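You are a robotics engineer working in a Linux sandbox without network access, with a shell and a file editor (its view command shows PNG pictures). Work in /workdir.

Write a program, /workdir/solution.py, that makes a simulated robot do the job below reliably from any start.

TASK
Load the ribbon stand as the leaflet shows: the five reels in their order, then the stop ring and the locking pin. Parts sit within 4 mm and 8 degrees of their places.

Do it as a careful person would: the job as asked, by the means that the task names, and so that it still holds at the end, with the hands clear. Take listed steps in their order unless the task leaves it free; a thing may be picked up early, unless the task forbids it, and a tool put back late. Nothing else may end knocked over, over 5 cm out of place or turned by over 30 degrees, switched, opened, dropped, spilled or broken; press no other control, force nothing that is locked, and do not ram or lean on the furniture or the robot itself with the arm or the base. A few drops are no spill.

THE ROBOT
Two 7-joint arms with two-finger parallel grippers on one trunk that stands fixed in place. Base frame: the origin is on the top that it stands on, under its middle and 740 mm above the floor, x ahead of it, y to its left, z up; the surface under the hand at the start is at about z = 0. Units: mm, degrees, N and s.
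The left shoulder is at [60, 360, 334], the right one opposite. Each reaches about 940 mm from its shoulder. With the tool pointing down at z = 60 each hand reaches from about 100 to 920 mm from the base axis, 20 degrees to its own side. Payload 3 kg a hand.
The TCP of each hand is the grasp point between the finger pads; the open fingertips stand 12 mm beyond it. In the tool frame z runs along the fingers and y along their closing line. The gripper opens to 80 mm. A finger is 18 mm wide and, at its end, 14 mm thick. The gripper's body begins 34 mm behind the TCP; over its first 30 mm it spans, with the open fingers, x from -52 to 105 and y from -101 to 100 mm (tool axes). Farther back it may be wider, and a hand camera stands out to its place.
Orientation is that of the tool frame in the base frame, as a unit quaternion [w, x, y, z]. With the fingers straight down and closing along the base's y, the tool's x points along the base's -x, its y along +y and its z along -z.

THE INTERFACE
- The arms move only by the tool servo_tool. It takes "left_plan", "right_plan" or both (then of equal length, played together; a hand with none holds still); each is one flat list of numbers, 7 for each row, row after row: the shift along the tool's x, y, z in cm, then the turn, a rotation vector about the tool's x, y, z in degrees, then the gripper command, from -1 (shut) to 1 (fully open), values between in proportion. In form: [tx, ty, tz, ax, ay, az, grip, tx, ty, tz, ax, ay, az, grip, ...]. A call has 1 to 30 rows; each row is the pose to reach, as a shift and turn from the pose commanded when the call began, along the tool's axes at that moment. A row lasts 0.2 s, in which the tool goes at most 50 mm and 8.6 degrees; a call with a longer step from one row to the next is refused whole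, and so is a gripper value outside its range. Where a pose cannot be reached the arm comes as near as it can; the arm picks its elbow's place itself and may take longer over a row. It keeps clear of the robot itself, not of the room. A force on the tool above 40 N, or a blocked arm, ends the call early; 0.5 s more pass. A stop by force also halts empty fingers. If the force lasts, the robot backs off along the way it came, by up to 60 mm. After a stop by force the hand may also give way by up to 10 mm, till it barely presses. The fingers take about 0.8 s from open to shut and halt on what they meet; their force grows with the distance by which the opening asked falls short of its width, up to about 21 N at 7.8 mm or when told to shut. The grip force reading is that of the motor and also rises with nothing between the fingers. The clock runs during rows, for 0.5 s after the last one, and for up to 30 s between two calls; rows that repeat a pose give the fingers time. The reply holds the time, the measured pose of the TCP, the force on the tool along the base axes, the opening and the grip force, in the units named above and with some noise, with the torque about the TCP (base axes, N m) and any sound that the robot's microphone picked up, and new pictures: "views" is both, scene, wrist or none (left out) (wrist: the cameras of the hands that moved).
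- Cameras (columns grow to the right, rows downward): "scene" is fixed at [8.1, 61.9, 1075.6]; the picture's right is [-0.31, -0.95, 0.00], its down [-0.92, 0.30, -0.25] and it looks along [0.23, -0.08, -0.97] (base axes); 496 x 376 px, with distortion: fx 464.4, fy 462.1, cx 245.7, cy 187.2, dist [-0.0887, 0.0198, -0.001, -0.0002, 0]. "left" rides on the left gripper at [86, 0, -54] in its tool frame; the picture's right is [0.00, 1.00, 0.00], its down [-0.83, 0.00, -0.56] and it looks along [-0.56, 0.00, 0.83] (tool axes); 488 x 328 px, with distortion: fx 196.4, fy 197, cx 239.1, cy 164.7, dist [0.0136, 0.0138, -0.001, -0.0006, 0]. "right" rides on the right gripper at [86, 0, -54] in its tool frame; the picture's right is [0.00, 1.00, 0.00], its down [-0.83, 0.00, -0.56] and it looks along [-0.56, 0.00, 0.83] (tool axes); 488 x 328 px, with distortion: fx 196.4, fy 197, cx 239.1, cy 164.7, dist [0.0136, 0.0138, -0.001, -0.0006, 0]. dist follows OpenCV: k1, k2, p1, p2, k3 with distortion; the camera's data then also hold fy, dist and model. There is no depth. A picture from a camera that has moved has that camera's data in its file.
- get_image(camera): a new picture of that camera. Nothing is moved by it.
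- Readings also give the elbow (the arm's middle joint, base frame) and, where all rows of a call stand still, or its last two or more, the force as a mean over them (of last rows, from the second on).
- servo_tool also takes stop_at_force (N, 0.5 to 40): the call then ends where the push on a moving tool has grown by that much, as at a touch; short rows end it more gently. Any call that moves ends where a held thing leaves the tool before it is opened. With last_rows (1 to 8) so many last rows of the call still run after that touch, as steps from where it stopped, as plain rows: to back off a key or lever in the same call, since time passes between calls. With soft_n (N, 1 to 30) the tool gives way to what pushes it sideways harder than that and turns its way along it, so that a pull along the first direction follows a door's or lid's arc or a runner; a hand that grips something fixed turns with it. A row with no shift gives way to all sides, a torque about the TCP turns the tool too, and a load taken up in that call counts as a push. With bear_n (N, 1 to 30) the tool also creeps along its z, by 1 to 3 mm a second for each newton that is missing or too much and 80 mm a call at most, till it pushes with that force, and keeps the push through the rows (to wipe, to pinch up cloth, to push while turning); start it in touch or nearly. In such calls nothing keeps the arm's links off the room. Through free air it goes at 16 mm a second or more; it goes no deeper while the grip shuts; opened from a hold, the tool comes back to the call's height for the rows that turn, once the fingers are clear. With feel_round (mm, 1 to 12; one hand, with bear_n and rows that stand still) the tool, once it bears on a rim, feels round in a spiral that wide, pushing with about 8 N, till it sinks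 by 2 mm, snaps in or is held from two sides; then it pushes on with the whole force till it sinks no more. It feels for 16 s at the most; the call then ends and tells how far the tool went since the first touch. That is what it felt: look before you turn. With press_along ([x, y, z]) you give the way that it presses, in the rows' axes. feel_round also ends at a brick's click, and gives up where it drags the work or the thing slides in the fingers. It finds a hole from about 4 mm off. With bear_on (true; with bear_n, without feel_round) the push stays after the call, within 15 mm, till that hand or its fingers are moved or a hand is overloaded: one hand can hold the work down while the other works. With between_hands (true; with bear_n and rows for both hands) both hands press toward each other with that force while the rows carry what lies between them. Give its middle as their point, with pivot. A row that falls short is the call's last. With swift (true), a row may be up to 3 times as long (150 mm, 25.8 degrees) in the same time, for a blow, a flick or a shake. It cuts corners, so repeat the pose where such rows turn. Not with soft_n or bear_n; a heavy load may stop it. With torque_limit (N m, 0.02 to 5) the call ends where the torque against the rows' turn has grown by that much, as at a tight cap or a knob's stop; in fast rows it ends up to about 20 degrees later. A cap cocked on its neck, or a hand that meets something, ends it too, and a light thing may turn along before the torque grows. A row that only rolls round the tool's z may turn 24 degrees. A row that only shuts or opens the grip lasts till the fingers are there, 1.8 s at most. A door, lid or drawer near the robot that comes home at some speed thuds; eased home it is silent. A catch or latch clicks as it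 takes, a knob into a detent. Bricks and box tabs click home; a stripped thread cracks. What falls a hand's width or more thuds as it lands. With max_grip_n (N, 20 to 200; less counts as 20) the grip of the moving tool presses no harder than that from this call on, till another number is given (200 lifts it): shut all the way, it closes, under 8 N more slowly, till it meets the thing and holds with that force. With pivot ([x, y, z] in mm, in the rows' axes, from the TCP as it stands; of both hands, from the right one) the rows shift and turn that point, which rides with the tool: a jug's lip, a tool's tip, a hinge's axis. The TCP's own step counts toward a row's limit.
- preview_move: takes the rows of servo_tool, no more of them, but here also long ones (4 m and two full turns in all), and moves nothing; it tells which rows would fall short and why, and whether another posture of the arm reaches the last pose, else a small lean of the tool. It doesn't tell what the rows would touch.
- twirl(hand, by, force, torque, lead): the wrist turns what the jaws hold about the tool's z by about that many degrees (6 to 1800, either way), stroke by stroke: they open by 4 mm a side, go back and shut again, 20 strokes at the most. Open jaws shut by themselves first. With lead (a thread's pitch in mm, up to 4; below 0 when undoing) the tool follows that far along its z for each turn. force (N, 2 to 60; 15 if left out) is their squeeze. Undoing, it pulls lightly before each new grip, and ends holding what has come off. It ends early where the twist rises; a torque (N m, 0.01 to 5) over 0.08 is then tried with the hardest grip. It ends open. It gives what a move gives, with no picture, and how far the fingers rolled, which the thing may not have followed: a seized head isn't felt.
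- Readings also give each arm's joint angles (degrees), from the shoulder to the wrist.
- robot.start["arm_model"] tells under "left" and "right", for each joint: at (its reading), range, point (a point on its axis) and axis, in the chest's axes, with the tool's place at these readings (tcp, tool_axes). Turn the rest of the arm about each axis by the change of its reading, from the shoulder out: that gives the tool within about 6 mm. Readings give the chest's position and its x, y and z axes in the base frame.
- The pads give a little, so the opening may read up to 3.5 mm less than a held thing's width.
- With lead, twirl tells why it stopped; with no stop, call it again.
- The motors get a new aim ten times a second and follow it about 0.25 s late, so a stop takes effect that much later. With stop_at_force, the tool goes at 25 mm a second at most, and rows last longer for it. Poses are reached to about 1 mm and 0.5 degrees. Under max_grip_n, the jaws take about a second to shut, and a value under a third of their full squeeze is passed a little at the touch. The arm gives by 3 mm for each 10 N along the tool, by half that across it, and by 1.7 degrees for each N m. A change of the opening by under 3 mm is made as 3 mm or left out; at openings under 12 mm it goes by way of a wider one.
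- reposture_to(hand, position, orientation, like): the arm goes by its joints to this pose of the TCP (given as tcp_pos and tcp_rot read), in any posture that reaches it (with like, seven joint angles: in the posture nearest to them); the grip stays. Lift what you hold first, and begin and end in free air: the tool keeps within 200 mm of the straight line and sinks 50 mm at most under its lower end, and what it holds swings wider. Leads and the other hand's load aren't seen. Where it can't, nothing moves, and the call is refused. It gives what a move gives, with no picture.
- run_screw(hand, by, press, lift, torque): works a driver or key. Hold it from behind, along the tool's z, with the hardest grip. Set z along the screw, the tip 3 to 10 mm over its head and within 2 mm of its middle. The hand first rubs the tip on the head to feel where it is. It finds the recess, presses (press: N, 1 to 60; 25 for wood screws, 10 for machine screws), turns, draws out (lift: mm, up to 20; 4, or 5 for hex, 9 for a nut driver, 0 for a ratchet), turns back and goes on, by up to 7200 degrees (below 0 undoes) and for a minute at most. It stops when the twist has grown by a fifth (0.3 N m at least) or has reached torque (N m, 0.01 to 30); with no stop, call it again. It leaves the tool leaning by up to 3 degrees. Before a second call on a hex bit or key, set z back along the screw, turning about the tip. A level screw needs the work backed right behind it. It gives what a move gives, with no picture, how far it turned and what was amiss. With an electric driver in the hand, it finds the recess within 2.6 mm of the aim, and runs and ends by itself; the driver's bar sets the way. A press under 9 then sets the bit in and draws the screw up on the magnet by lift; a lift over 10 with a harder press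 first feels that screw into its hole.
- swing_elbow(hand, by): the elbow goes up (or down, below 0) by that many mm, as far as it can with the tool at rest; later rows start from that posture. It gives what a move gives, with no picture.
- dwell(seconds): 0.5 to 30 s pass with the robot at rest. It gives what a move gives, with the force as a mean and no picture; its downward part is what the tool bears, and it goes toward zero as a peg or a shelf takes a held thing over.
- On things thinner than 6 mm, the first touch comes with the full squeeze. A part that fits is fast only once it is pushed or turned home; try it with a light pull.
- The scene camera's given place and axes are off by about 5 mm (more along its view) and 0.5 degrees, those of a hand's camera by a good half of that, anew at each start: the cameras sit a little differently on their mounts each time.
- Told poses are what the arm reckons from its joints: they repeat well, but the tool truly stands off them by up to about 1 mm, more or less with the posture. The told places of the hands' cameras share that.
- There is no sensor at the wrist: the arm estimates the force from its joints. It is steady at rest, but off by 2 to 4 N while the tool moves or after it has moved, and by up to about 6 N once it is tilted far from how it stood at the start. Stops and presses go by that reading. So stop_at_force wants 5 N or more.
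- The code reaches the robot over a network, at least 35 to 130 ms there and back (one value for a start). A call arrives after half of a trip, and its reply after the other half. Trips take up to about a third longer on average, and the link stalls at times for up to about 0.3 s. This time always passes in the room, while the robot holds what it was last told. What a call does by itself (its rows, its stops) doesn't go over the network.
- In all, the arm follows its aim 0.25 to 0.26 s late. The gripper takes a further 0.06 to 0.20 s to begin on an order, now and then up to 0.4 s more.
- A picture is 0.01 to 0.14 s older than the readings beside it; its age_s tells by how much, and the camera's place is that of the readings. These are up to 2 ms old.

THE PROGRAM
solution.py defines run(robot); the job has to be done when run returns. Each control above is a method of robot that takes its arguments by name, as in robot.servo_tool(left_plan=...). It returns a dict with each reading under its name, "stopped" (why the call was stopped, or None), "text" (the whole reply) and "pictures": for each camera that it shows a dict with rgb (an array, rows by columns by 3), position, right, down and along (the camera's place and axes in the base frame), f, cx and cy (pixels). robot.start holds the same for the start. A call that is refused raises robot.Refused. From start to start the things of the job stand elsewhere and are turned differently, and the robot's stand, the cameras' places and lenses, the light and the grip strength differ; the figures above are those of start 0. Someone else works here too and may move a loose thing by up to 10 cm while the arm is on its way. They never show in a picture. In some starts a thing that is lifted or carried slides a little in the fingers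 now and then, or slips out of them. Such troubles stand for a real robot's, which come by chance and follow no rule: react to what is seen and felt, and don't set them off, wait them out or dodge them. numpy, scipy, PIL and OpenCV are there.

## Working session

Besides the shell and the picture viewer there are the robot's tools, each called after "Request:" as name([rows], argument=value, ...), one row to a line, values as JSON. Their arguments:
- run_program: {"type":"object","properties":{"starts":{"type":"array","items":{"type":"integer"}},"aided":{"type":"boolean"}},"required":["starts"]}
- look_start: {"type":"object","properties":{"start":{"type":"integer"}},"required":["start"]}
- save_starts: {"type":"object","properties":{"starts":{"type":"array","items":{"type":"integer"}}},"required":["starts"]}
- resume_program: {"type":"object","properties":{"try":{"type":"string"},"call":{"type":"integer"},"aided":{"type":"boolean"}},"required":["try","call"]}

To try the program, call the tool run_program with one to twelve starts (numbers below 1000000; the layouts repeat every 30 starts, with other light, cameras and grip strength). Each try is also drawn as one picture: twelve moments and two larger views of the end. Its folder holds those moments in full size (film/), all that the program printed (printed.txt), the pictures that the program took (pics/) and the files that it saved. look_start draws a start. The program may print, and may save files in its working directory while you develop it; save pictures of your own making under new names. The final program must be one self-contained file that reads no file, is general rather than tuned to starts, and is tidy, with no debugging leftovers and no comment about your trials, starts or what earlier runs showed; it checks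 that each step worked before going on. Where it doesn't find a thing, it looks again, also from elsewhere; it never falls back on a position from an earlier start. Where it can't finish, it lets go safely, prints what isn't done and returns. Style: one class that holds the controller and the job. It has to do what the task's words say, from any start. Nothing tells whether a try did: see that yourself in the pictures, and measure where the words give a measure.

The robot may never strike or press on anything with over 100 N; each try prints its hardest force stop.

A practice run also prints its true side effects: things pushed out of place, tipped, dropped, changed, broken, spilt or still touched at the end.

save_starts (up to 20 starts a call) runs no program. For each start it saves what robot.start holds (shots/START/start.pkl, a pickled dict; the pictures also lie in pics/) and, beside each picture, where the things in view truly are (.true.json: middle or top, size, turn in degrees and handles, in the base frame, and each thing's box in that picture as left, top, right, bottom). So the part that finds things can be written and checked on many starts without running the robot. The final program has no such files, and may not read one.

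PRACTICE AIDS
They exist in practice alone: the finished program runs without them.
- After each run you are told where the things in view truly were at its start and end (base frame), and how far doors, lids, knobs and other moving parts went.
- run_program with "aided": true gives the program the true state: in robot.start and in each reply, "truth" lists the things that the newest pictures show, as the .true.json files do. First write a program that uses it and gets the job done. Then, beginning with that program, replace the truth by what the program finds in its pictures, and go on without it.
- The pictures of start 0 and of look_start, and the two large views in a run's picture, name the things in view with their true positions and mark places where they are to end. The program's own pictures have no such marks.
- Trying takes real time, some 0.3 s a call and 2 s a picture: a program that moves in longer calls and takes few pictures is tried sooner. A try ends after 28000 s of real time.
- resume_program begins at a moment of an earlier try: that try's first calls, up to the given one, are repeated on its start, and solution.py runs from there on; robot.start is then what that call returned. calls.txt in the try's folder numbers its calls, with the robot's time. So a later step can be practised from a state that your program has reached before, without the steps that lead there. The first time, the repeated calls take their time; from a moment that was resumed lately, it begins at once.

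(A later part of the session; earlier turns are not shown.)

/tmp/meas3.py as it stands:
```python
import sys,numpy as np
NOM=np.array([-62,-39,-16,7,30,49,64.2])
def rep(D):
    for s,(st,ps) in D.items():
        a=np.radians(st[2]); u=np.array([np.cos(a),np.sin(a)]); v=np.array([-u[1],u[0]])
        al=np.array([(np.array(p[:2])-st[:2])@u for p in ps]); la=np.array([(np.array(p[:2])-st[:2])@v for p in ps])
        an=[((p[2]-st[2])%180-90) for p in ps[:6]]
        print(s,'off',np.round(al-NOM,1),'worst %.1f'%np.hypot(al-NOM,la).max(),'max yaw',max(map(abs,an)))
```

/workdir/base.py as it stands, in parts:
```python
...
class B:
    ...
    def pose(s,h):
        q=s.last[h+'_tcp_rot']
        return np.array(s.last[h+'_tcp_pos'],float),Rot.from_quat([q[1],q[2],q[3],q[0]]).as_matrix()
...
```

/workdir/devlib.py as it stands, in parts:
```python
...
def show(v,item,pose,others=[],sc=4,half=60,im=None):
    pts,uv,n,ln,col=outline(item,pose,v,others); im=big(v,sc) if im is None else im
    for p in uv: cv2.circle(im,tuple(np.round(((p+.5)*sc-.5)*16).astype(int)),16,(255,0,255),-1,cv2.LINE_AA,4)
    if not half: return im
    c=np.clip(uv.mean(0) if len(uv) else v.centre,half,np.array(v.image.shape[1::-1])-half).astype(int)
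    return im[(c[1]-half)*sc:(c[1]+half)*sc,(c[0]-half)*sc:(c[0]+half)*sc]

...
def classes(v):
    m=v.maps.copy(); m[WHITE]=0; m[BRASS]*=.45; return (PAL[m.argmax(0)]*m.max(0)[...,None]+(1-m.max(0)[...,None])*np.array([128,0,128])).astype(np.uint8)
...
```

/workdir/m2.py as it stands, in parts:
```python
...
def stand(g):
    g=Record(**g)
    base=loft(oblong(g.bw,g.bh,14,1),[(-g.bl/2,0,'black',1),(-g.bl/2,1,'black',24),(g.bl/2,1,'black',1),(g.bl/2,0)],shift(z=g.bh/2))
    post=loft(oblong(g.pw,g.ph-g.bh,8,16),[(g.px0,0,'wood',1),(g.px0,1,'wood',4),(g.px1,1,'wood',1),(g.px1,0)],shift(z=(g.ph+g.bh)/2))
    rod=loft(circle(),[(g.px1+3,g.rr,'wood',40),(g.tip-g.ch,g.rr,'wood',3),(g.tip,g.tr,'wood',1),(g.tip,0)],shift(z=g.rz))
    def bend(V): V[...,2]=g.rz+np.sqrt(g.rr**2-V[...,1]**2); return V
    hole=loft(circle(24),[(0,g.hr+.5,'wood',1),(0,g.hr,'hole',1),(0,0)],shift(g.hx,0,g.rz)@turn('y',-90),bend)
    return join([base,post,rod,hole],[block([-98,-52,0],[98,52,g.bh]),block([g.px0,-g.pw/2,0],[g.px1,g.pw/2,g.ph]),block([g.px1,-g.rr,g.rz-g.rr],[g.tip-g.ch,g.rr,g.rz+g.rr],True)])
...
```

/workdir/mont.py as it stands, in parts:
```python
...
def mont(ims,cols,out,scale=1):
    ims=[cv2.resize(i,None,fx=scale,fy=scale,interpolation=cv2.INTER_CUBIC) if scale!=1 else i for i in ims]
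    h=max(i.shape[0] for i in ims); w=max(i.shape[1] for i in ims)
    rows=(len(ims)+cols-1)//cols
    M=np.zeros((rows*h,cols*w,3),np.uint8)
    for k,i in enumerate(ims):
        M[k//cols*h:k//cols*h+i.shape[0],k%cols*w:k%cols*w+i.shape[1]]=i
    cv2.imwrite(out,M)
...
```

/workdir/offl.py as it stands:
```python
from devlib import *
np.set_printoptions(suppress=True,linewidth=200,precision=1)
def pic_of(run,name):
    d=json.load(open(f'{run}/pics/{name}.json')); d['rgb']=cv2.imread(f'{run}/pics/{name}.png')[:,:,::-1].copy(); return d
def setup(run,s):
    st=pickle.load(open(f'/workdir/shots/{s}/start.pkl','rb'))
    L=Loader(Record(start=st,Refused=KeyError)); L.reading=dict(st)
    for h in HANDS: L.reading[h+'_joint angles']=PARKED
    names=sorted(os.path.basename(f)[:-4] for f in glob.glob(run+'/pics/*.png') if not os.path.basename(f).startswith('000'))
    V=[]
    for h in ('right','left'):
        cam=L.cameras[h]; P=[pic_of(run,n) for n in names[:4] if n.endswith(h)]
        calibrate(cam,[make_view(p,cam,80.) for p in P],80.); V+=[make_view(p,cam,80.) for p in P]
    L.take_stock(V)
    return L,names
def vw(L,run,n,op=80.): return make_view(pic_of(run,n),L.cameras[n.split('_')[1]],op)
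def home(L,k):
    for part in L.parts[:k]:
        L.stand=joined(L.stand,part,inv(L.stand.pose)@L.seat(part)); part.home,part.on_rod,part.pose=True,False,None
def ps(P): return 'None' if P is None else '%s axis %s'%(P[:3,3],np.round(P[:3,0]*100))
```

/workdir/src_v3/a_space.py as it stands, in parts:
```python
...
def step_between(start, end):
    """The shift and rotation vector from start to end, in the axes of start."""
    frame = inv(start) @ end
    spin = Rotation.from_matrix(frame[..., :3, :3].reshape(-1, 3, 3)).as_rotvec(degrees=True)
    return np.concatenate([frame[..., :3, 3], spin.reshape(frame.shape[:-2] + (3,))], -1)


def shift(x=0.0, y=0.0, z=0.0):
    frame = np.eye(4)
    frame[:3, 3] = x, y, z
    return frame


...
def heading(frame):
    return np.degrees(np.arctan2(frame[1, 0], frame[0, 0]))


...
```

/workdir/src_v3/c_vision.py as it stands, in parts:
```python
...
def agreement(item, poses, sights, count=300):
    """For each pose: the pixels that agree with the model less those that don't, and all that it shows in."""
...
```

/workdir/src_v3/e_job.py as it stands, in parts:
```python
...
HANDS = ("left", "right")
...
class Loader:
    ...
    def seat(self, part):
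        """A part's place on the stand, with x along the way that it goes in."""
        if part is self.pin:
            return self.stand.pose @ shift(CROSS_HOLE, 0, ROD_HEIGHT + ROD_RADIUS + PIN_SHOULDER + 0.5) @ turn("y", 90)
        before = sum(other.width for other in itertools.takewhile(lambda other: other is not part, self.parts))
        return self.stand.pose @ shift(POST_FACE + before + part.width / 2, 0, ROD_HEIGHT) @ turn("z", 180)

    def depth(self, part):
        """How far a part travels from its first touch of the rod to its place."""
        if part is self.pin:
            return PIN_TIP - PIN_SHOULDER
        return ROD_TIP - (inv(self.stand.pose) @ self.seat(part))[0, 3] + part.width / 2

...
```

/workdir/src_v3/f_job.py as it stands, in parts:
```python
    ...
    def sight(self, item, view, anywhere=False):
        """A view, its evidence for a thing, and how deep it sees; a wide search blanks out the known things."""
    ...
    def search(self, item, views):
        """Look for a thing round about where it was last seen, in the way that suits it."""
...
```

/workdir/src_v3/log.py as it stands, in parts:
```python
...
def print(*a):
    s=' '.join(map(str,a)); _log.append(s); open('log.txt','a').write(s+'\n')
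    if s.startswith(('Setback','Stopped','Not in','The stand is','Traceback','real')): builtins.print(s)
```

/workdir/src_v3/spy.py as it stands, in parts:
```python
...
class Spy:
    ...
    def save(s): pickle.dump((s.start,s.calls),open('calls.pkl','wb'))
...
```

Request:
run_program(starts=[280,281,282,283,284,285,286,287,288,289])

```text
start 280: the program ran to its end; ended at 568 s after 311 calls; force stops 0; side effects: none; picture: runs/073_start280/film.png
truly, at the start (base frame, mm): ribbon stand middle [231.0, -93.0, 59.0], turned 146.0 degrees; red ribbon reel middle [439.0, -374.0, 39.0], turned -177.0 degrees; gold ribbon reel middle [312.0, 105.0, 39.0], turned -177.0 degrees; green ribbon reel middle [349.0, -289.0, 39.0], turned -177.0 degrees; pink ribbon reel middle [398.0, 199.0, 39.0], turned -177.0 degrees; blue ribbon reel middle [270.0, -383.0, 39.0], turned -177.0 degrees; stop ring middle [227.0, 101.0, 30.0], turned -177.0 degrees; locking pin middle [310.0, 370.0, 10.0], turned 86.0 degrees; stand leaflet middle [615.0, -80.0, 133.0], turned -90.0 degrees
truly, at the end (base frame, mm): ribbon stand middle [230.0, -94.0, 59.0], turned 147.0 degrees; red ribbon reel middle [282.0, -127.0, 95.0], turned -123.0 degrees; gold ribbon reel middle [262.0, -115.0, 95.0], turned -123.0 degrees; green ribbon reel middle [243.0, -102.0, 95.0], turned -123.0 degrees; pink ribbon reel middle [224.0, -90.0, 95.0], turned -123.0 degrees; blue ribbon reel middle [205.0, -77.0, 95.0], turned -123.0 degrees; stop ring middle [188.0, -67.0, 95.0], turned -123.0 degrees; locking pin middle [176.0, -59.0, 114.0], turned 21.0 degrees
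Setback: the locking pin has moved.
The stand is loaded.

start 281: the program ran to its end; ended at 485 s after 292 calls; force stops 0; side effects: none; picture: runs/073_start281/film.png
truly, at the start (base frame, mm): ribbon stand middle [284.0, -74.0, 59.0], turned 15.0 degrees; red ribbon reel middle [430.0, -357.0, 39.0], turned 180.0 degrees; gold ribbon reel middle [317.0, 117.0, 39.0], turned 175.0 degrees; green ribbon reel middle [345.0, -267.0, 39.0], turned 180.0 degrees; pink ribbon reel middle [414.0, 200.0, 39.0], turned 175.0 degrees; blue ribbon reel middle [260.0, -357.0, 39.0], turned 180.0 degrees; stop ring middle [232.0, 124.0, 30.0], turned 175.0 degrees; locking pin middle [269.0, 211.0, 28.0], turned -95.0 degrees; stand leaflet middle [603.0, -83.0, 133.0], turned -90.0 degrees; parts board middle [326.0, 167.0, 8.0], turned -95.0 degrees; parts board middle [345.0, -312.0, 8.0], turned -90.0 degrees
truly, at the end (base frame, mm): ribbon stand middle [284.0, -74.0, 59.0], turned 15.0 degrees; red ribbon reel middle [224.0, -89.0, 95.0], turned -75.0 degrees; gold ribbon reel middle [246.0, -84.0, 95.0], turned -75.0 degrees; green ribbon reel middle [269.0, -78.0, 95.0], turned 104.0 degrees; pink ribbon reel middle [291.0, -72.0, 95.0], turned -75.0 degrees; blue ribbon reel middle [313.0, -66.0, 95.0], turned 105.0 degrees; stop ring middle [332.0, -61.0, 95.0], turned -75.0 degrees; locking pin middle [346.0, -58.0, 114.0], turned -164.0 degrees
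Setback: the gold reel slipped out of the fingers.
The stand is loaded.

start 282: the program ran to its end; ended at 624 s after 341 calls; force stops 0; side effects: none; picture: runs/073_start282/film.png
truly, at the start (base frame, mm): ribbon stand middle [360.0, -44.0, 59.0], turned 156.0 degrees; red ribbon reel middle [431.0, -327.0, 39.0], turned -175.0 degrees; gold ribbon reel middle [337.0, 178.0, 39.0], turned -168.0 degrees; green ribbon reel middle [339.0, -244.0, 39.0], turned -175.0 degrees; pink ribbon reel middle [406.0, 285.0, 39.0], turned -168.0 degrees; blue ribbon reel middle [262.0, -341.0, 39.0], turned -175.0 degrees; stop ring middle [254.0, 160.0, 30.0], turned -168.0 degrees; locking pin middle [264.0, 255.0, 28.0], turned -78.0 degrees; stand leaflet middle [608.0, -22.0, 133.0], turned -91.0 degrees; parts board middle [331.0, 228.0, 8.0], turned -78.0 degrees
truly, at the end (base frame, mm): ribbon stand middle [360.0, -44.0, 59.0], turned 156.0 degrees; red ribbon reel middle [417.0, -69.0, 95.0], turned -114.0 degrees; gold ribbon reel middle [396.0, -60.0, 95.0], turned 67.0 degrees; green ribbon reel middle [375.0, -51.0, 95.0], turned -114.0 degrees; pink ribbon reel middle [354.0, -42.0, 95.0], turned 66.0 degrees; blue ribbon reel middle [333.0, -32.0, 95.0], turned -114.0 degrees; stop ring middle [315.0, -25.0, 95.0], turned 68.0 degrees; locking pin middle [302.0, -19.0, 114.0], turned 113.0 degrees
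Setback: the pink reel slipped out of the fingers.
The stand is loaded.

start 283: the program ran to its end; ended at 537 s after 302 calls; force stops 0; side effects: none; picture: runs/073_start283/film.png
truly, at the start (base frame, mm): ribbon stand middle [316.0, -68.0, 59.0], turned -18.0 degrees; red ribbon reel middle [389.0, -375.0, 39.0], turned 179.0 degrees; gold ribbon reel middle [315.0, 176.0, 39.0], turned -90.0 degrees; green ribbon reel middle [306.0, -283.0, 39.0], turned 179.0 degrees; pink ribbon reel middle [225.0, 266.0, 39.0], turned -90.0 degrees; blue ribbon reel middle [219.0, -371.0, 39.0], turned 179.0 degrees; stop ring middle [314.0, 91.0, 30.0], turned -90.0 degrees; locking pin middle [423.0, 202.0, 10.0], turned 80.0 degrees; stand leaflet middle [565.0, -80.0, 133.0], turned -90.0 degrees
truly, at the end (base frame, mm): ribbon stand middle [316.0, -68.0, 59.0], turned -18.0 degrees; red ribbon reel middle [257.0, -49.0, 95.0], turned -108.0 degrees; gold ribbon reel middle [279.0, -56.0, 95.0], turned 72.0 degrees; green ribbon reel middle [300.0, -63.0, 95.0], turned 72.0 degrees; pink ribbon reel middle [322.0, -70.0, 95.0], turned -109.0 degrees; blue ribbon reel middle [344.0, -77.0, 95.0], turned -108.0 degrees; stop ring middle [362.0, -83.0, 95.0], turned 72.0 degrees; locking pin middle [377.0, -87.0, 114.0], turned -66.0 degrees
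Setback: the locking pin has moved.
The stand is loaded.

start 284: the program ran to its end; ended at 507 s after 289 calls; force stops 0; side effects: none; picture: runs/073_start284/film.png
truly, at the start (base frame, mm): ribbon stand middle [369.0, -45.0, 59.0], turned -175.0 degrees; red ribbon reel middle [438.0, -379.0, 39.0], turned -177.0 degrees; gold ribbon reel middle [335.0, 110.0, 39.0], turned 180.0 degrees; green ribbon reel middle [348.0, -294.0, 39.0], turned -177.0 degrees; pink ribbon reel middle [425.0, 200.0, 39.0], turned 180.0 degrees; blue ribbon reel middle [268.0, -389.0, 39.0], turned -177.0 degrees; stop ring middle [250.0, 110.0, 30.0], turned 180.0 degrees; locking pin middle [261.0, 406.0, 10.0], turned 1.0 degrees; stand leaflet middle [616.0, -103.0, 133.0], turned -91.0 degrees; parts board middle [340.0, 160.0, 8.0], turned -90.0 degrees
truly, at the end (base frame, mm): ribbon stand middle [369.0, -45.0, 59.0], turned -174.0 degrees; red ribbon reel middle [430.0, -39.0, 95.0], turned -84.0 degrees; gold ribbon reel middle [408.0, -41.0, 95.0], turned -85.0 degrees; green ribbon reel middle [385.0, -44.0, 95.0], turned 96.0 degrees; pink ribbon reel middle [362.0, -46.0, 95.0], turned -85.0 degrees; blue ribbon reel middle [339.0, -48.0, 95.0], turned -84.0 degrees; stop ring middle [320.0, -50.0, 95.0], turned -84.0 degrees; locking pin middle [305.0, -52.0, 114.0], turned -8.0 degrees
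The stand is loaded.

start 285: the program ran to its end; ended at 721 s after 411 calls; force stops 0; side effects: none; picture: runs/073_start285/film.png
truly, at the start (base frame, mm): ribbon stand middle [277.0, -45.0, 59.0], turned 145.0 degrees; red ribbon reel middle [428.0, -347.0, 39.0], turned 172.0 degrees; gold ribbon reel middle [309.0, 148.0, 39.0], turned 173.0 degrees; green ribbon reel middle [356.0, -246.0, 39.0], turned 172.0 degrees; pink ribbon reel middle [409.0, 226.0, 39.0], turned 173.0 degrees; blue ribbon reel middle [260.0, -324.0, 39.0], turned 172.0 degrees; stop ring middle [224.0, 158.0, 30.0], turned 173.0 degrees; locking pin middle [265.0, 244.0, 28.0], turned -97.0 degrees; stand leaflet middle [615.0, -30.0, 133.0], turned -90.0 degrees; parts board middle [320.0, 197.0, 8.0], turned -97.0 degrees
truly, at the end (base frame, mm): ribbon stand middle [277.0, -45.0, 59.0], turned 145.0 degrees; red ribbon reel middle [328.0, -81.0, 95.0], turned -126.0 degrees; gold ribbon reel middle [309.0, -67.0, 95.0], turned 55.0 degrees; green ribbon reel middle [291.0, -54.0, 95.0], turned -126.0 degrees; pink ribbon reel middle [272.0, -41.0, 95.0], turned 55.0 degrees; blue ribbon reel middle [253.0, -27.0, 95.0], turned -125.0 degrees; stop ring middle [238.0, -16.0, 95.0], turned 55.0 degrees; locking pin middle [226.0, -7.0, 114.0], turned -36.0 degrees
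Setback: the pink reel slipped out of the fingers.
The stand is loaded.

start 286: the program ran to its end; ended at 527 s after 303 calls; force stops 0; side effects: none; picture: runs/073_start286/film.png
truly, at the start (base frame, mm): ribbon stand middle [280.0, -78.0, 59.0], turned -145.0 degrees; red ribbon reel middle [431.0, -393.0, 39.0], turned 175.0 degrees; gold ribbon reel middle [317.0, 117.0, 39.0], turned 176.0 degrees; green ribbon reel middle [354.0, -296.0, 39.0], turned 175.0 degrees; pink ribbon reel middle [413.0, 201.0, 39.0], turned 176.0 degrees; blue ribbon reel middle [261.0, -378.0, 39.0], turned 175.0 degrees; stop ring middle [233.0, 123.0, 30.0], turned 176.0 degrees; locking pin middle [506.0, 331.0, 10.0], turned -51.0 degrees; stand leaflet middle [613.0, -83.0, 133.0], turned -91.0 degrees; parts board middle [326.0, 167.0, 8.0], turned -94.0 degrees; parts board middle [350.0, -341.0, 8.0], turned -95.0 degrees
truly, at the end (base frame, mm): ribbon stand middle [280.0, -79.0, 59.0], turned -145.0 degrees; red ribbon reel middle [330.0, -43.0, 95.0], turned -55.0 degrees; gold ribbon reel middle [312.0, -57.0, 95.0], turned 128.0 degrees; green ribbon reel middle [293.0, -70.0, 95.0], turned 127.0 degrees; pink ribbon reel middle [274.0, -83.0, 95.0], turned 127.0 degrees; blue ribbon reel middle [255.0, -97.0, 96.0], turned -55.0 degrees; stop ring middle [240.0, -108.0, 95.0], turned 128.0 degrees; locking pin middle [228.0, -117.0, 114.0], turned -2.0 degrees
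Setback: the stand has moved.
Setback: the stand is not seen where it was.
The stand is loaded.

start 287: the program ran to its end; ended at 516 s after 294 calls; force stops 0; side effects: none; picture: runs/073_start287/film.png
truly, at the start (base frame, mm): ribbon stand middle [351.0, 8.0, 59.0], turned 25.0 degrees; red ribbon reel middle [441.0, -260.0, 39.0], turned -176.0 degrees; gold ribbon reel middle [314.0, 205.0, 39.0], turned 179.0 degrees; green ribbon reel middle [351.0, -175.0, 39.0], turned -176.0 degrees; pink ribbon reel middle [405.0, 294.0, 39.0], turned 179.0 degrees; blue ribbon reel middle [272.0, -271.0, 39.0], turned -176.0 degrees; stop ring middle [229.0, 207.0, 30.0], turned 179.0 degrees; locking pin middle [480.0, 147.0, 8.0], turned -65.0 degrees; stand leaflet middle [615.0, 20.0, 133.0], turned -90.0 degrees; parts board middle [320.0, 255.0, 8.0], turned -91.0 degrees
truly, at the end (base frame, mm): ribbon stand middle [351.0, 8.0, 59.0], turned 25.0 degrees; red ribbon reel middle [294.0, -18.0, 95.0], turned 114.0 degrees; gold ribbon reel middle [315.0, -9.0, 95.0], turned -65.0 degrees; green ribbon reel middle [336.0, 1.0, 95.0], turned 114.0 degrees; pink ribbon reel middle [357.0, 10.0, 95.0], turned -65.0 degrees; blue ribbon reel middle [378.0, 20.0, 95.0], turned 115.0 degrees; stop ring middle [395.0, 28.0, 95.0], turned 114.0 degrees; locking pin middle [409.0, 34.0, 114.0], turned -57.0 degrees
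The stand is loaded.

start 288: the program ran to its end; ended at 461 s after 263 calls; force stops 0; side effects: none; picture: runs/073_start288/film.png
truly, at the start (base frame, mm): ribbon stand middle [365.0, -119.0, 59.0], turned -96.0 degrees; red ribbon reel middle [430.0, -404.0, 39.0], turned -171.0 degrees; gold ribbon reel middle [337.0, 58.0, 39.0], turned -180.0 degrees; green ribbon reel middle [331.0, -329.0, 39.0], turned -171.0 degrees; pink ribbon reel middle [426.0, 149.0, 39.0], turned -180.0 degrees; blue ribbon reel middle [262.0, -432.0, 39.0], turned -171.0 degrees; stop ring middle [252.0, 57.0, 30.0], turned -180.0 degrees; locking pin middle [271.0, 330.0, 10.0], turned 93.0 degrees; stand leaflet middle [611.0, -133.0, 133.0], turned -91.0 degrees; parts board middle [342.0, 108.0, 8.0], turned -90.0 degrees; parts board middle [339.0, -374.0, 8.0], turned -81.0 degrees
truly, at the end (base frame, mm): ribbon stand middle [365.0, -119.0, 59.0], turned -96.0 degrees; red ribbon reel middle [372.0, -58.0, 95.0], turned 174.0 degrees; gold ribbon reel middle [369.0, -81.0, 95.0], turned -6.0 degrees; green ribbon reel middle [367.0, -104.0, 95.0], turned 174.0 degrees; pink ribbon reel middle [365.0, -126.0, 95.0], turned -6.0 degrees; blue ribbon reel middle [362.0, -149.0, 95.0], turned 174.0 degrees; stop ring middle [360.0, -168.0, 95.0], turned -6.0 degrees; locking pin middle [359.0, -183.0, 114.0], turned 54.0 degrees
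The stand is loaded.

start 289: the program ran to its end; ended at 563 s after 305 calls; force stops 0; side effects: none; picture: runs/073_start289/film.png
truly, at the start (base frame, mm): ribbon stand middle [257.0, -136.0, 59.0], turned 152.0 degrees; red ribbon reel middle [435.0, -420.0, 39.0], turned 176.0 degrees; gold ribbon reel middle [331.0, 53.0, 39.0], turned -171.0 degrees; green ribbon reel middle [357.0, -324.0, 39.0], turned 176.0 degrees; pink ribbon reel middle [406.0, 156.0, 39.0], turned -171.0 degrees; blue ribbon reel middle [266.0, -407.0, 39.0], turned 176.0 degrees; stop ring middle [247.0, 40.0, 30.0], turned -171.0 degrees; locking pin middle [481.0, 103.0, 10.0], turned 170.0 degrees; stand leaflet middle [615.0, -130.0, 133.0], turned -90.0 degrees; parts board middle [354.0, -369.0, 8.0], turned -94.0 degrees; parts board middle [329.0, 103.0, 8.0], turned -81.0 degrees
truly, at the end (base frame, mm): ribbon stand middle [256.0, -137.0, 59.0], turned 153.0 degrees; red ribbon reel middle [311.0, -166.0, 95.0], turned -117.0 degrees; gold ribbon reel middle [290.0, -155.0, 95.0], turned -118.0 degrees; green ribbon reel middle [270.0, -144.0, 95.0], turned -118.0 degrees; pink ribbon reel middle [250.0, -134.0, 95.0], turned -118.0 degrees; blue ribbon reel middle [229.0, -123.0, 95.0], turned 63.0 degrees; stop ring middle [212.0, -114.0, 95.0], turned -118.0 degrees; locking pin middle [199.0, -107.0, 114.0], turned -86.0 degrees
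The stand is loaded.
```

```bash
cd /workdir && cat > /tmp/m72.py <<'E'
import sys; sys.path.insert(0,'/tmp')
from meas3 import rep
rep({
270:([374,-64,36],[[323,-100,-54],[342,-87,-54],[361,-73,126],[379,-60,126],[398,-47,128],[413,-36,-54],[426,-27]]),
271:([280,-90,-41],[[233,-49,-131],[251,-64,49],[268,-79,49],[285,-94,49],[303,-110,49],[317,-122,-132],[328,-132]]),
272:([332,-67,28],[[277,-96,118],[298,-85,-62],[318,-74,118],[338,-63,-62],[358,-52,118],[375,-43,-62],[388,-36]]),
273:([323,-116,-155],[[379,-90,-65],[359,-99,-65],[338,-109,-65],[317,-119,-65],[296,-129,-65],[279,-137,110],[265,-144]]),
274:([280,-95,156],[[337,-120,66],[316,-111,-114],[295,-101,-114],[274,-92,-114],[253,-83,-114],[235,-75,-114],[222,-69]]),
275:([323,-87,159],[[381,-109,69],[359,-101,-111],[338,-93,-110],[316,-84,-111],[295,-76,-111],[277,-69,-111],[263,-64]]),
276:([313,-92,167],[[373,-106,77],[351,-101,-103],[328,-96,-103],[306,-90,-103],[284,-85,-103],[265,-81,-103],[250,-77]]),
277:([367,-135,-98],[[375,-74,-8],[372,-97,-8],[369,-120,-8],[366,-142,-8],[363,-165,172],[360,-184,-8],[358,-199]]),
278:([301,-106,158],[[359,-130,68],[338,-121,-112],[316,-112,-112],[295,-104,-113],[274,-95,-112],[256,-88,-112],[242,-81]]),
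279:([274,-95,-3],[[213,-91,87],[236,-92,86],[259,-94,87],[282,-95,-93],[304,-96,-93],[323,-97,87],[339,-98]]),
280:([230,-94,147],[[282,-127,-123],[262,-115,-123],[243,-102,-123],[224,-90,-123],[205,-77,-123],[188,-67,-123],[176,-59]]),
281:([284,-74,15],[[224,-89,-75],[246,-84,-75],[269,-78,104],[291,-72,-75],[313,-66,105],[332,-61,-75],[346,-58]]),
282:([360,-44,156],[[417,-69,-114],[396,-60,67],[375,-51,-114],[354,-42,66],[333,-32,-114],[315,-25,68],[302,-19]]),
283:([316,-68,-18],[[257,-49,-108],[279,-56,72],[300,-63,72],[322,-70,-109],[344,-77,-108],[362,-83,72],[377,-87]]),
284:([369,-45,-174],[[430,-39,-84],[408,-41,-85],[385,-44,96],[362,-46,-85],[339,-48,-84],[320,-50,-84],[305,-52]]),
285:([277,-45,145],[[328,-81,-126],[309,-67,55],[291,-54,-126],[272,-41,55],[253,-27,-125],[238,-16,55],[226,-7]]),
286:([280,-79,-145],[[330,-43,-55],[312,-57,128],[293,-70,127],[274,-83,127],[255,-97,-55],[240,-108,128],[228,-117]]),
287:([351,8,25],[[294,-18,114],[315,-9,-65],[336,1,114],[357,10,-65],[378,20,115],[395,28,114],[409,34]]),
288:([365,-119,-96],[[372,-58,174],[369,-81,-6],[367,-104,174],[365,-126,-6],[362,-149,174],[360,-168,-6],[359,-183]]),
289:([256,-137,153],[[311,-166,-117],[290,-155,-118],[270,-144,-118],[250,-134,-118],[229,-123,63],[212,-114,-118],[199,-107]]),
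})
E
python3 /tmp/m72.py; python3 /tmp/lean2.py '/workdir/runs/07[23]*'
```

```text
270 off [-0.4 -0.4  0.2 -0.6 -0.6 -1.  -0.4] worst 1.0 max yaw 2
271 off [-0.4  0.1 -0.3 -0.6  0.5 -0.1 -0.4] worst 0.7 max yaw 1
272 off [-0.2  0.5  0.4  0.2 -0.   0.2 -0.2] worst 1.1 max yaw 0
273 off [ 0.3 -0.8 -0.6 -0.3 -0.  -0.2  0.2] worst 0.9 max yaw 5
274 off [-0.2 -0.4 -0.1 -0.3 -0.5  0.2 -0.6] worst 0.7 max yaw 0
275 off [-0.   0.4 -0.2  0.6  0.1  0.4  0.1] worst 0.7 max yaw 1
276 off [ 0.4 -0.1  0.5  0.3 -0.2  0.2  0.6] worst 0.7 max yaw 0
277 off [0.5 0.7 0.9 0.1 0.3 0.5 0.4] worst 0.9 max yaw 0
278 off [-0.8 -0.9 -0.2 -0.7 -0.8 -0.5 -0.1] worst 1.1 max yaw 1
279 off [0.9 0.9 1.  1.  0.  0.  0.9] worst 1.3 max yaw 1
280 off [0.4 0.7 0.7 0.2 0.2 0.9 0.2] worst 1.0 max yaw 0
281 off [ 0.2 -0.3  0.5  0.3  0.1  0.7 -0.2] worst 1.1 max yaw 1
282 off [-0.2 -0.4 -0.6 -0.7 -0.5 -0.2 -1. ] worst 1.3 max yaw 2
283 off [ 0.   0.1 -0.8 -0.7 -0.6 -0.6 -0.3] worst 0.8 max yaw 1
284 off [ 0.7 -0.2 -0.   0.1  0.1  0.3  0.2] worst 0.8 max yaw 1
285 off [-0.4  0.2 -0.6 -0.6 -0.  -0.4 -0.6] worst 2.0 max yaw 1
286 off [0.4 0.2 0.2 0.2 0.8 0.4 0.2] worst 1.3 max yaw 3
287 off [-0.6 -0.8 -0.6 -0.7 -0.5 -0.7 -0.6] worst 1.1 max yaw 1
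288 off [ 0.6  0.8  0.9 -0.   0.1  0.3  0.1] worst 1.0 max yaw 0
289 off [-0.2  0.5  0.3 -0.3  0.4  0.6  0.2] worst 0.9 max yaw 1
072_start270 0.72 0.91 along -0.2 side -0.6 total 0.6
072_start271 0.81 0.97 along -0.8 side -0.5 total 0.9
072_start272 0.75 0.94 along -0.6 side 0.3 total 0.6
072_start273 0.81 0.89 along 1.0 side 0.1 total 1.0
072_start274 0.80 0.70 along -2.0 side 0.3 total 2.0
072_start275 0.72 0.94 along -0.1 side 0.8 total 0.8
072_start276 0.72 0.88 along 2.0 side -0.3 total 2.0
072_start277 0.83 0.77 along -0.2 side -1.0 total 1.1
072_start278 0.82 0.91 along 0.6 side -0.9 total 1.1
072_start279 0.84 0.88 along -1.2 side 0.3 total 1.2
073_start280 0.75 0.94 along 0.5 side -0.1 total 0.5
073_start281 0.75 0.97 along -0.3 side -0.4 total 0.5
073_start282 0.73 1.00 along -0.9 side -0.4 total 1.0
073_start283 0.75 0.82 along 0.4 side 0.7 total 0.8
073_start284 0.78 0.92 along -0.4 side 1.1 total 1.1
073_start285 0.80 0.61 along -2.8 side -0.8 total 2.9
073_start286 0.78 0.68 along -1.9 side 0.3 total 1.9
073_start287 0.75 0.95 along 0.2 side -0.7 total 0.7
073_start288 0.81 0.57 along -1.8 side 1.9 total 2.6
073_start289 0.72 0.89 along 0.1 side -2.0 total 2.0
```

```bash
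cd /workdir && python3 - <<'E'
from PIL import Image, ImageDraw
import glob,os
ds=sorted(glob.glob('runs/07[23]_start*'))
im=Image.new('RGB',(366*5,246*4))
for k,d in enumerate(ds):
    f=sorted(glob.glob(d+'/pics/*.png'))[-1]
    t=Image.open(f).convert('RGB').resize((366,246),Image.LANCZOS); ImageDraw.Draw(t).text((4,4),d[-3:],fill=(255,255,0))
    im.paste(t,(366*(k%5),246*(k//5)))
im.save('v/end72.png')
E
```

```text
(no output)
```

View /workdir/v/end72.png

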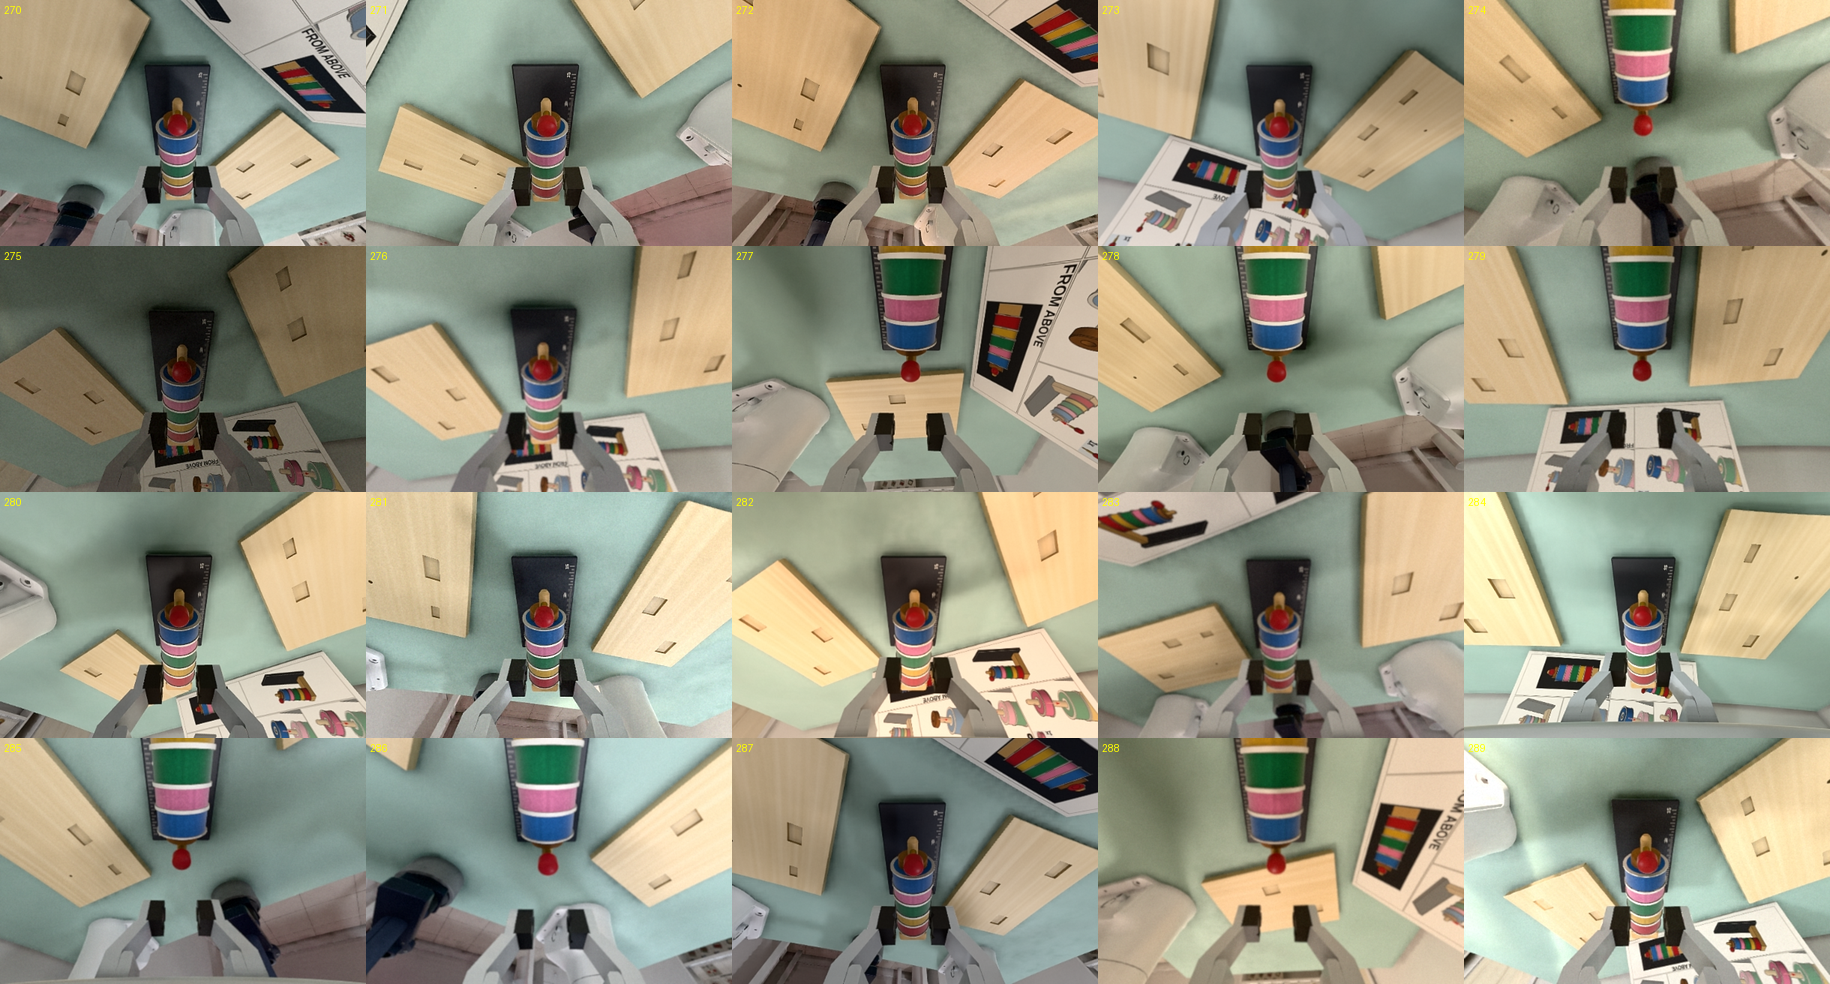

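Request:
save_starts(starts=[286,277,285,274,275])

```text
shots/286: start.pkl, pics/000_scene.true.json, pics/000_right.true.json, pics/000_left.true.json
shots/277: start.pkl, pics/000_scene.true.json, pics/000_right.true.json, pics/000_left.true.json
shots/285: start.pkl, pics/000_scene.true.json, pics/000_right.true.json, pics/000_left.true.json
shots/274: start.pkl, pics/000_scene.true.json, pics/000_right.true.json, pics/000_left.true.json
shots/275: start.pkl, pics/000_scene.true.json, pics/000_right.true.json, pics/000_left.true.json
```

```bash
cd /workdir && ls runs/073_start286/pics | grep png | tr '\n' ' '; python3 - <<'E'
from PIL import Image, ImageDraw
import glob,os
fs=[f for f in sorted(glob.glob('runs/073_start286/pics/*.png')) if not os.path.basename(f).startswith('000')]
n=len(fs); W,H=195,131
im=Image.new('RGB',(W*10,H*((n+9)//10)))
for k,f in enumerate(fs):
    t=Image.open(f).convert('RGB').resize((W,H),Image.LANCZOS); ImageDraw.Draw(t).text((2,2),os.path.basename(f)[:5],fill=(255,255,0))
    im.paste(t,(W*(k%10),H*(k//10)))
im.save('v/all286.png')
E
```

```text
000_left.png 000_right.png 000_scene.png 007_right.png 010_right.png 013_left.png 016_left.png 021_left.png 024_left.png 026_left.png 039_left.png 041_left.png 055_left.png 066_left.png 069_left.png 072_left.png 074_left.png 082_left.png 085_left.png 096_left.png 106_left.png 111_left.png 113_left.png 115_left.png 123_left.png 126_left.png 137_left.png 146_left.png 150_left.png 152_left.png 154_left.png 163_left.png 165_left.png 176_left.png 180_left.png 184_left.png 186_left.png 189_right.png 192_right.png 197_left.png 206_left.png 212_left.png 214_left.png 216_left.png 226_left.png 228_left.png 239_left.png 247_left.png 250_left.png 252_left.png 254_left.png 262_left.png 264_left.png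 275_left.png 283_left.png 291_right.png 293_right.png 295_right.png 311_right.png 314_right.png 316_right.png 325_right.png 327_right.png 329_right.png 342_left.png 
```

View /workdir/v/all286.png

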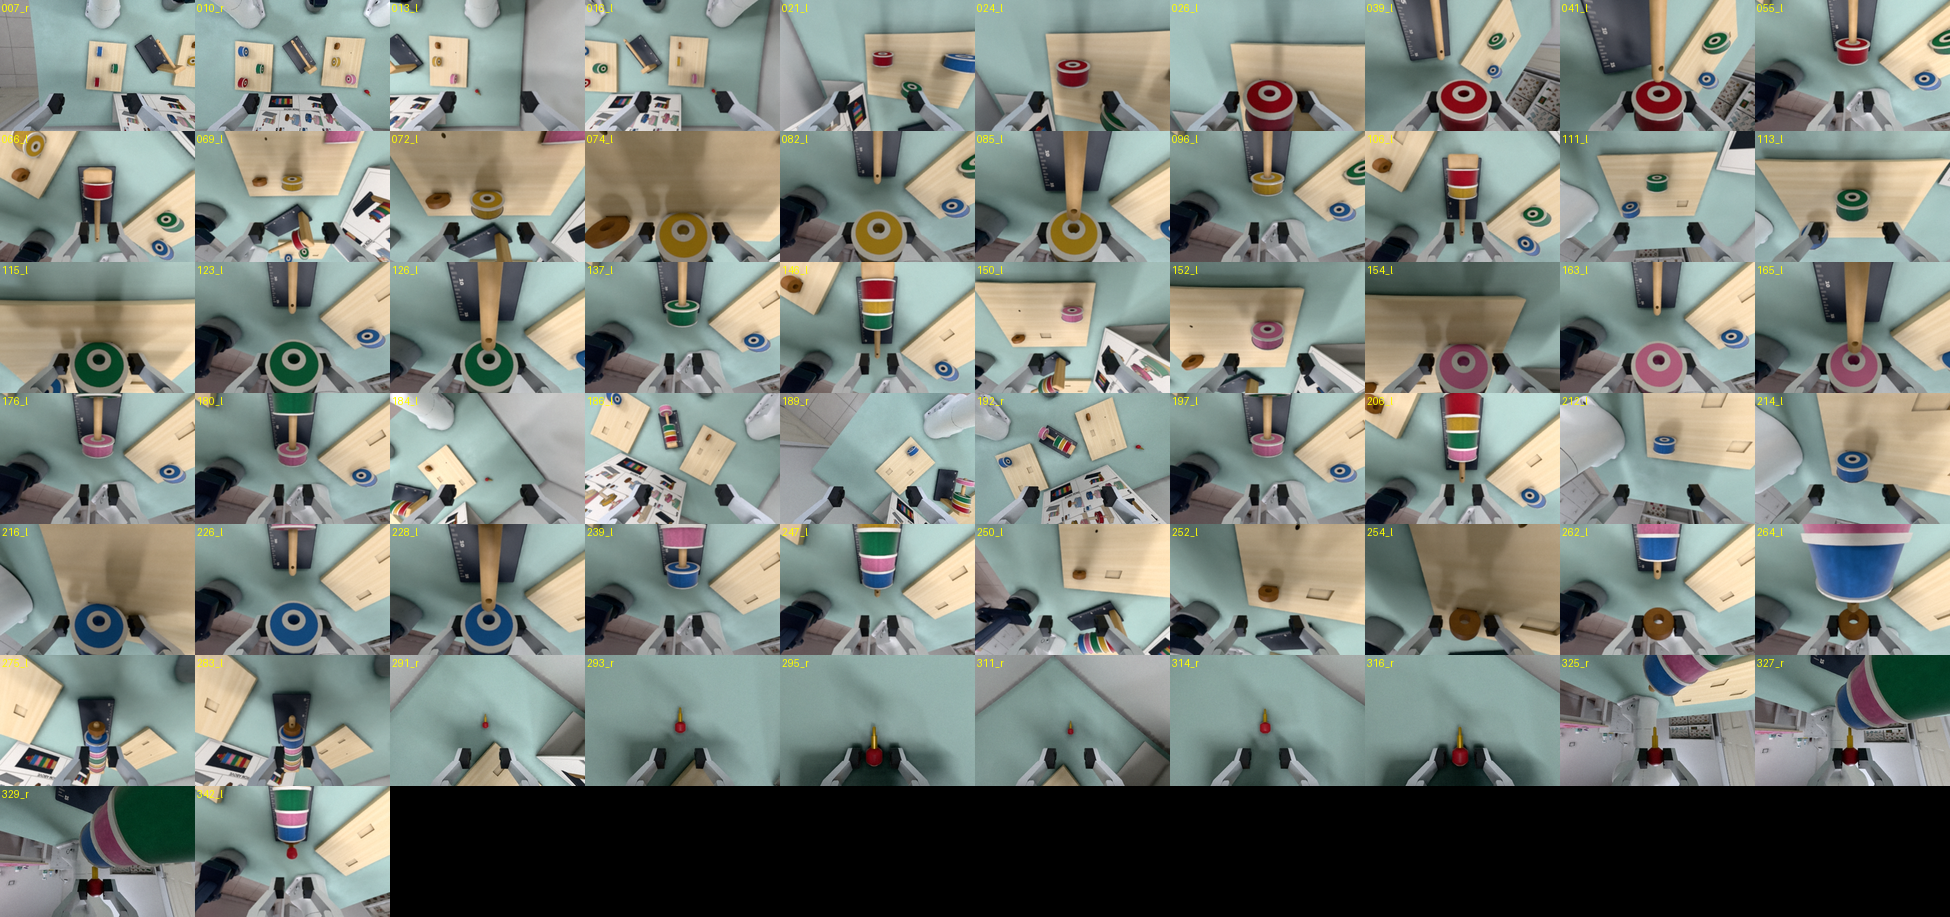

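```bash
cd /workdir && cat > z9.py <<'E'
from offl import *
run='runs/073_start286'; L,names=setup(run,286); print('stand',ps(L.stand.pose),heading(L.stand.pose)); print({h:L.cameras[h].gains for h in HANDS})
home(L,3); pink=L.parts[3]; pink.on_rod=True; pink.pose=L.seat(pink)@shift(-(L.depth(pink)-28))
P0=L.stand.pose.copy(); Q0=pink.pose.copy(); ims=[]
for n in ('176_left','180_left','197_left'):
    v=vw(L,run,n,22.); v.rgb=v.picture['rgb']
    for k in range(4):
        L.stand.pose=P0.copy(); pink.pose=Q0.copy()
        P=L.search(L.stand,[v]); print(n,None if P is None else step_between(P0,P),L.last)
    s=[L.sight(L.stand,v)]; print('   at truth',agreement(L.stand,P0[None],s))
    ims+=[show(v,L.stand,P0 if P is None else P,sc=1,half=0),classes(v)]
mont(ims,2,'v/c286.png')
E
python3 z9.py
```

```text
stand [279.  -79.1   0. ] axis [-82. -57.   0.] -145.15045831522295
{'left': array([1., 1., 1.], dtype=float32), 'right': array([1.1, 1. , 0.9], dtype=float32)}
176_left [-12.8  -0.3   0.8  -0.   -0.    0.2] (np.float64(0.9818181818181818), np.float64(0.5822310485947102), np.float64(15659.91118662582), [0.8, 0.98, 7958.0, 9118.0])
176_left [-18.7  -0.4   0.7  -0.   -0.    0.2] (np.float64(1.0), np.float64(0.45944332084498085), np.float64(16649.408957880194), [0.8, 1.0, 7958.0, 7649.0])
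176_left [-18.6  -0.4   0.7  -0.   -0.    0.2] (np.float64(1.0), np.float64(0.45945120378974613), np.float64(16632.180124152983), [0.8, 1.0, 7958.0, 7642.0])
176_left [-18.2  -0.3   0.7  -0.   -0.    0.2] (np.float64(1.0), np.float64(0.457203383971355), np.float64(16569.30539907607), [0.8, 1.0, 7958.0, 7576.0])
   at truth (array([8065.]), array([16977.5]))
180_left [-0.7 -0.3  0.9 -0.  -0.   0.2] (np.float64(0.9444444444444444), np.float64(0.45569131754897135), np.float64(22121.07770372535), [0.94, 0.27, 10080.0, 9165.0])
180_left [-0.7 -0.3  0.9 -0.  -0.   0.2] (np.float64(0.9444444444444444), np.float64(0.45569131754897135), np.float64(22121.07770372535), [0.94, 0.27, 10080.0, 9602.0])
180_left [-0.7 -0.3  0.9 -0.  -0.   0.2] (np.float64(0.9444444444444444), np.float64(0.45569131754897135), np.float64(22121.07770372535), [0.94, 0.28, 10080.0, 9508.0])
180_left [-0.7 -0.3  0.9 -0.  -0.   0.2] (np.float64(0.9444444444444444), np.float64(0.45569131754897135), np.float64(22121.07770372535), [0.94, 0.94, 10080.0, 10081.0])
   at truth (array([12310.2]), array([23601.4]))
197_left [-19.3  -0.4   0.7  -0.   -0.    0.1] (np.float64(1.0), np.float64(0.617368452005112), np.float64(13488.258809396928), [0.75, 1.0, 8488.0, 8327.0])
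197_left [-1.4 -0.3  0.9 -0.   0.1  0.2] (np.float64(0.746031746031746), np.float64(0.5185770451076496), np.float64(16368.281455372377), [0.75, 0.2, 8488.0, 9529.0])
197_left [-1.4 -0.3  0.9 -0.   0.1  0.2] (np.float64(0.746031746031746), np.float64(0.5185770451076496), np.float64(16368.281455372377), [0.75, 0.46, 8488.0, 9315.0])
197_left [-1.4 -0.3  0.9 -0.   0.1  0.2] (np.float64(0.746031746031746), np.float64(0.5185770451076496), np.float64(16368.281455372377), [0.75, 0.19, 8488.0, 10074.0])
   at truth (array([8311.9]), array([17357.3]))
```

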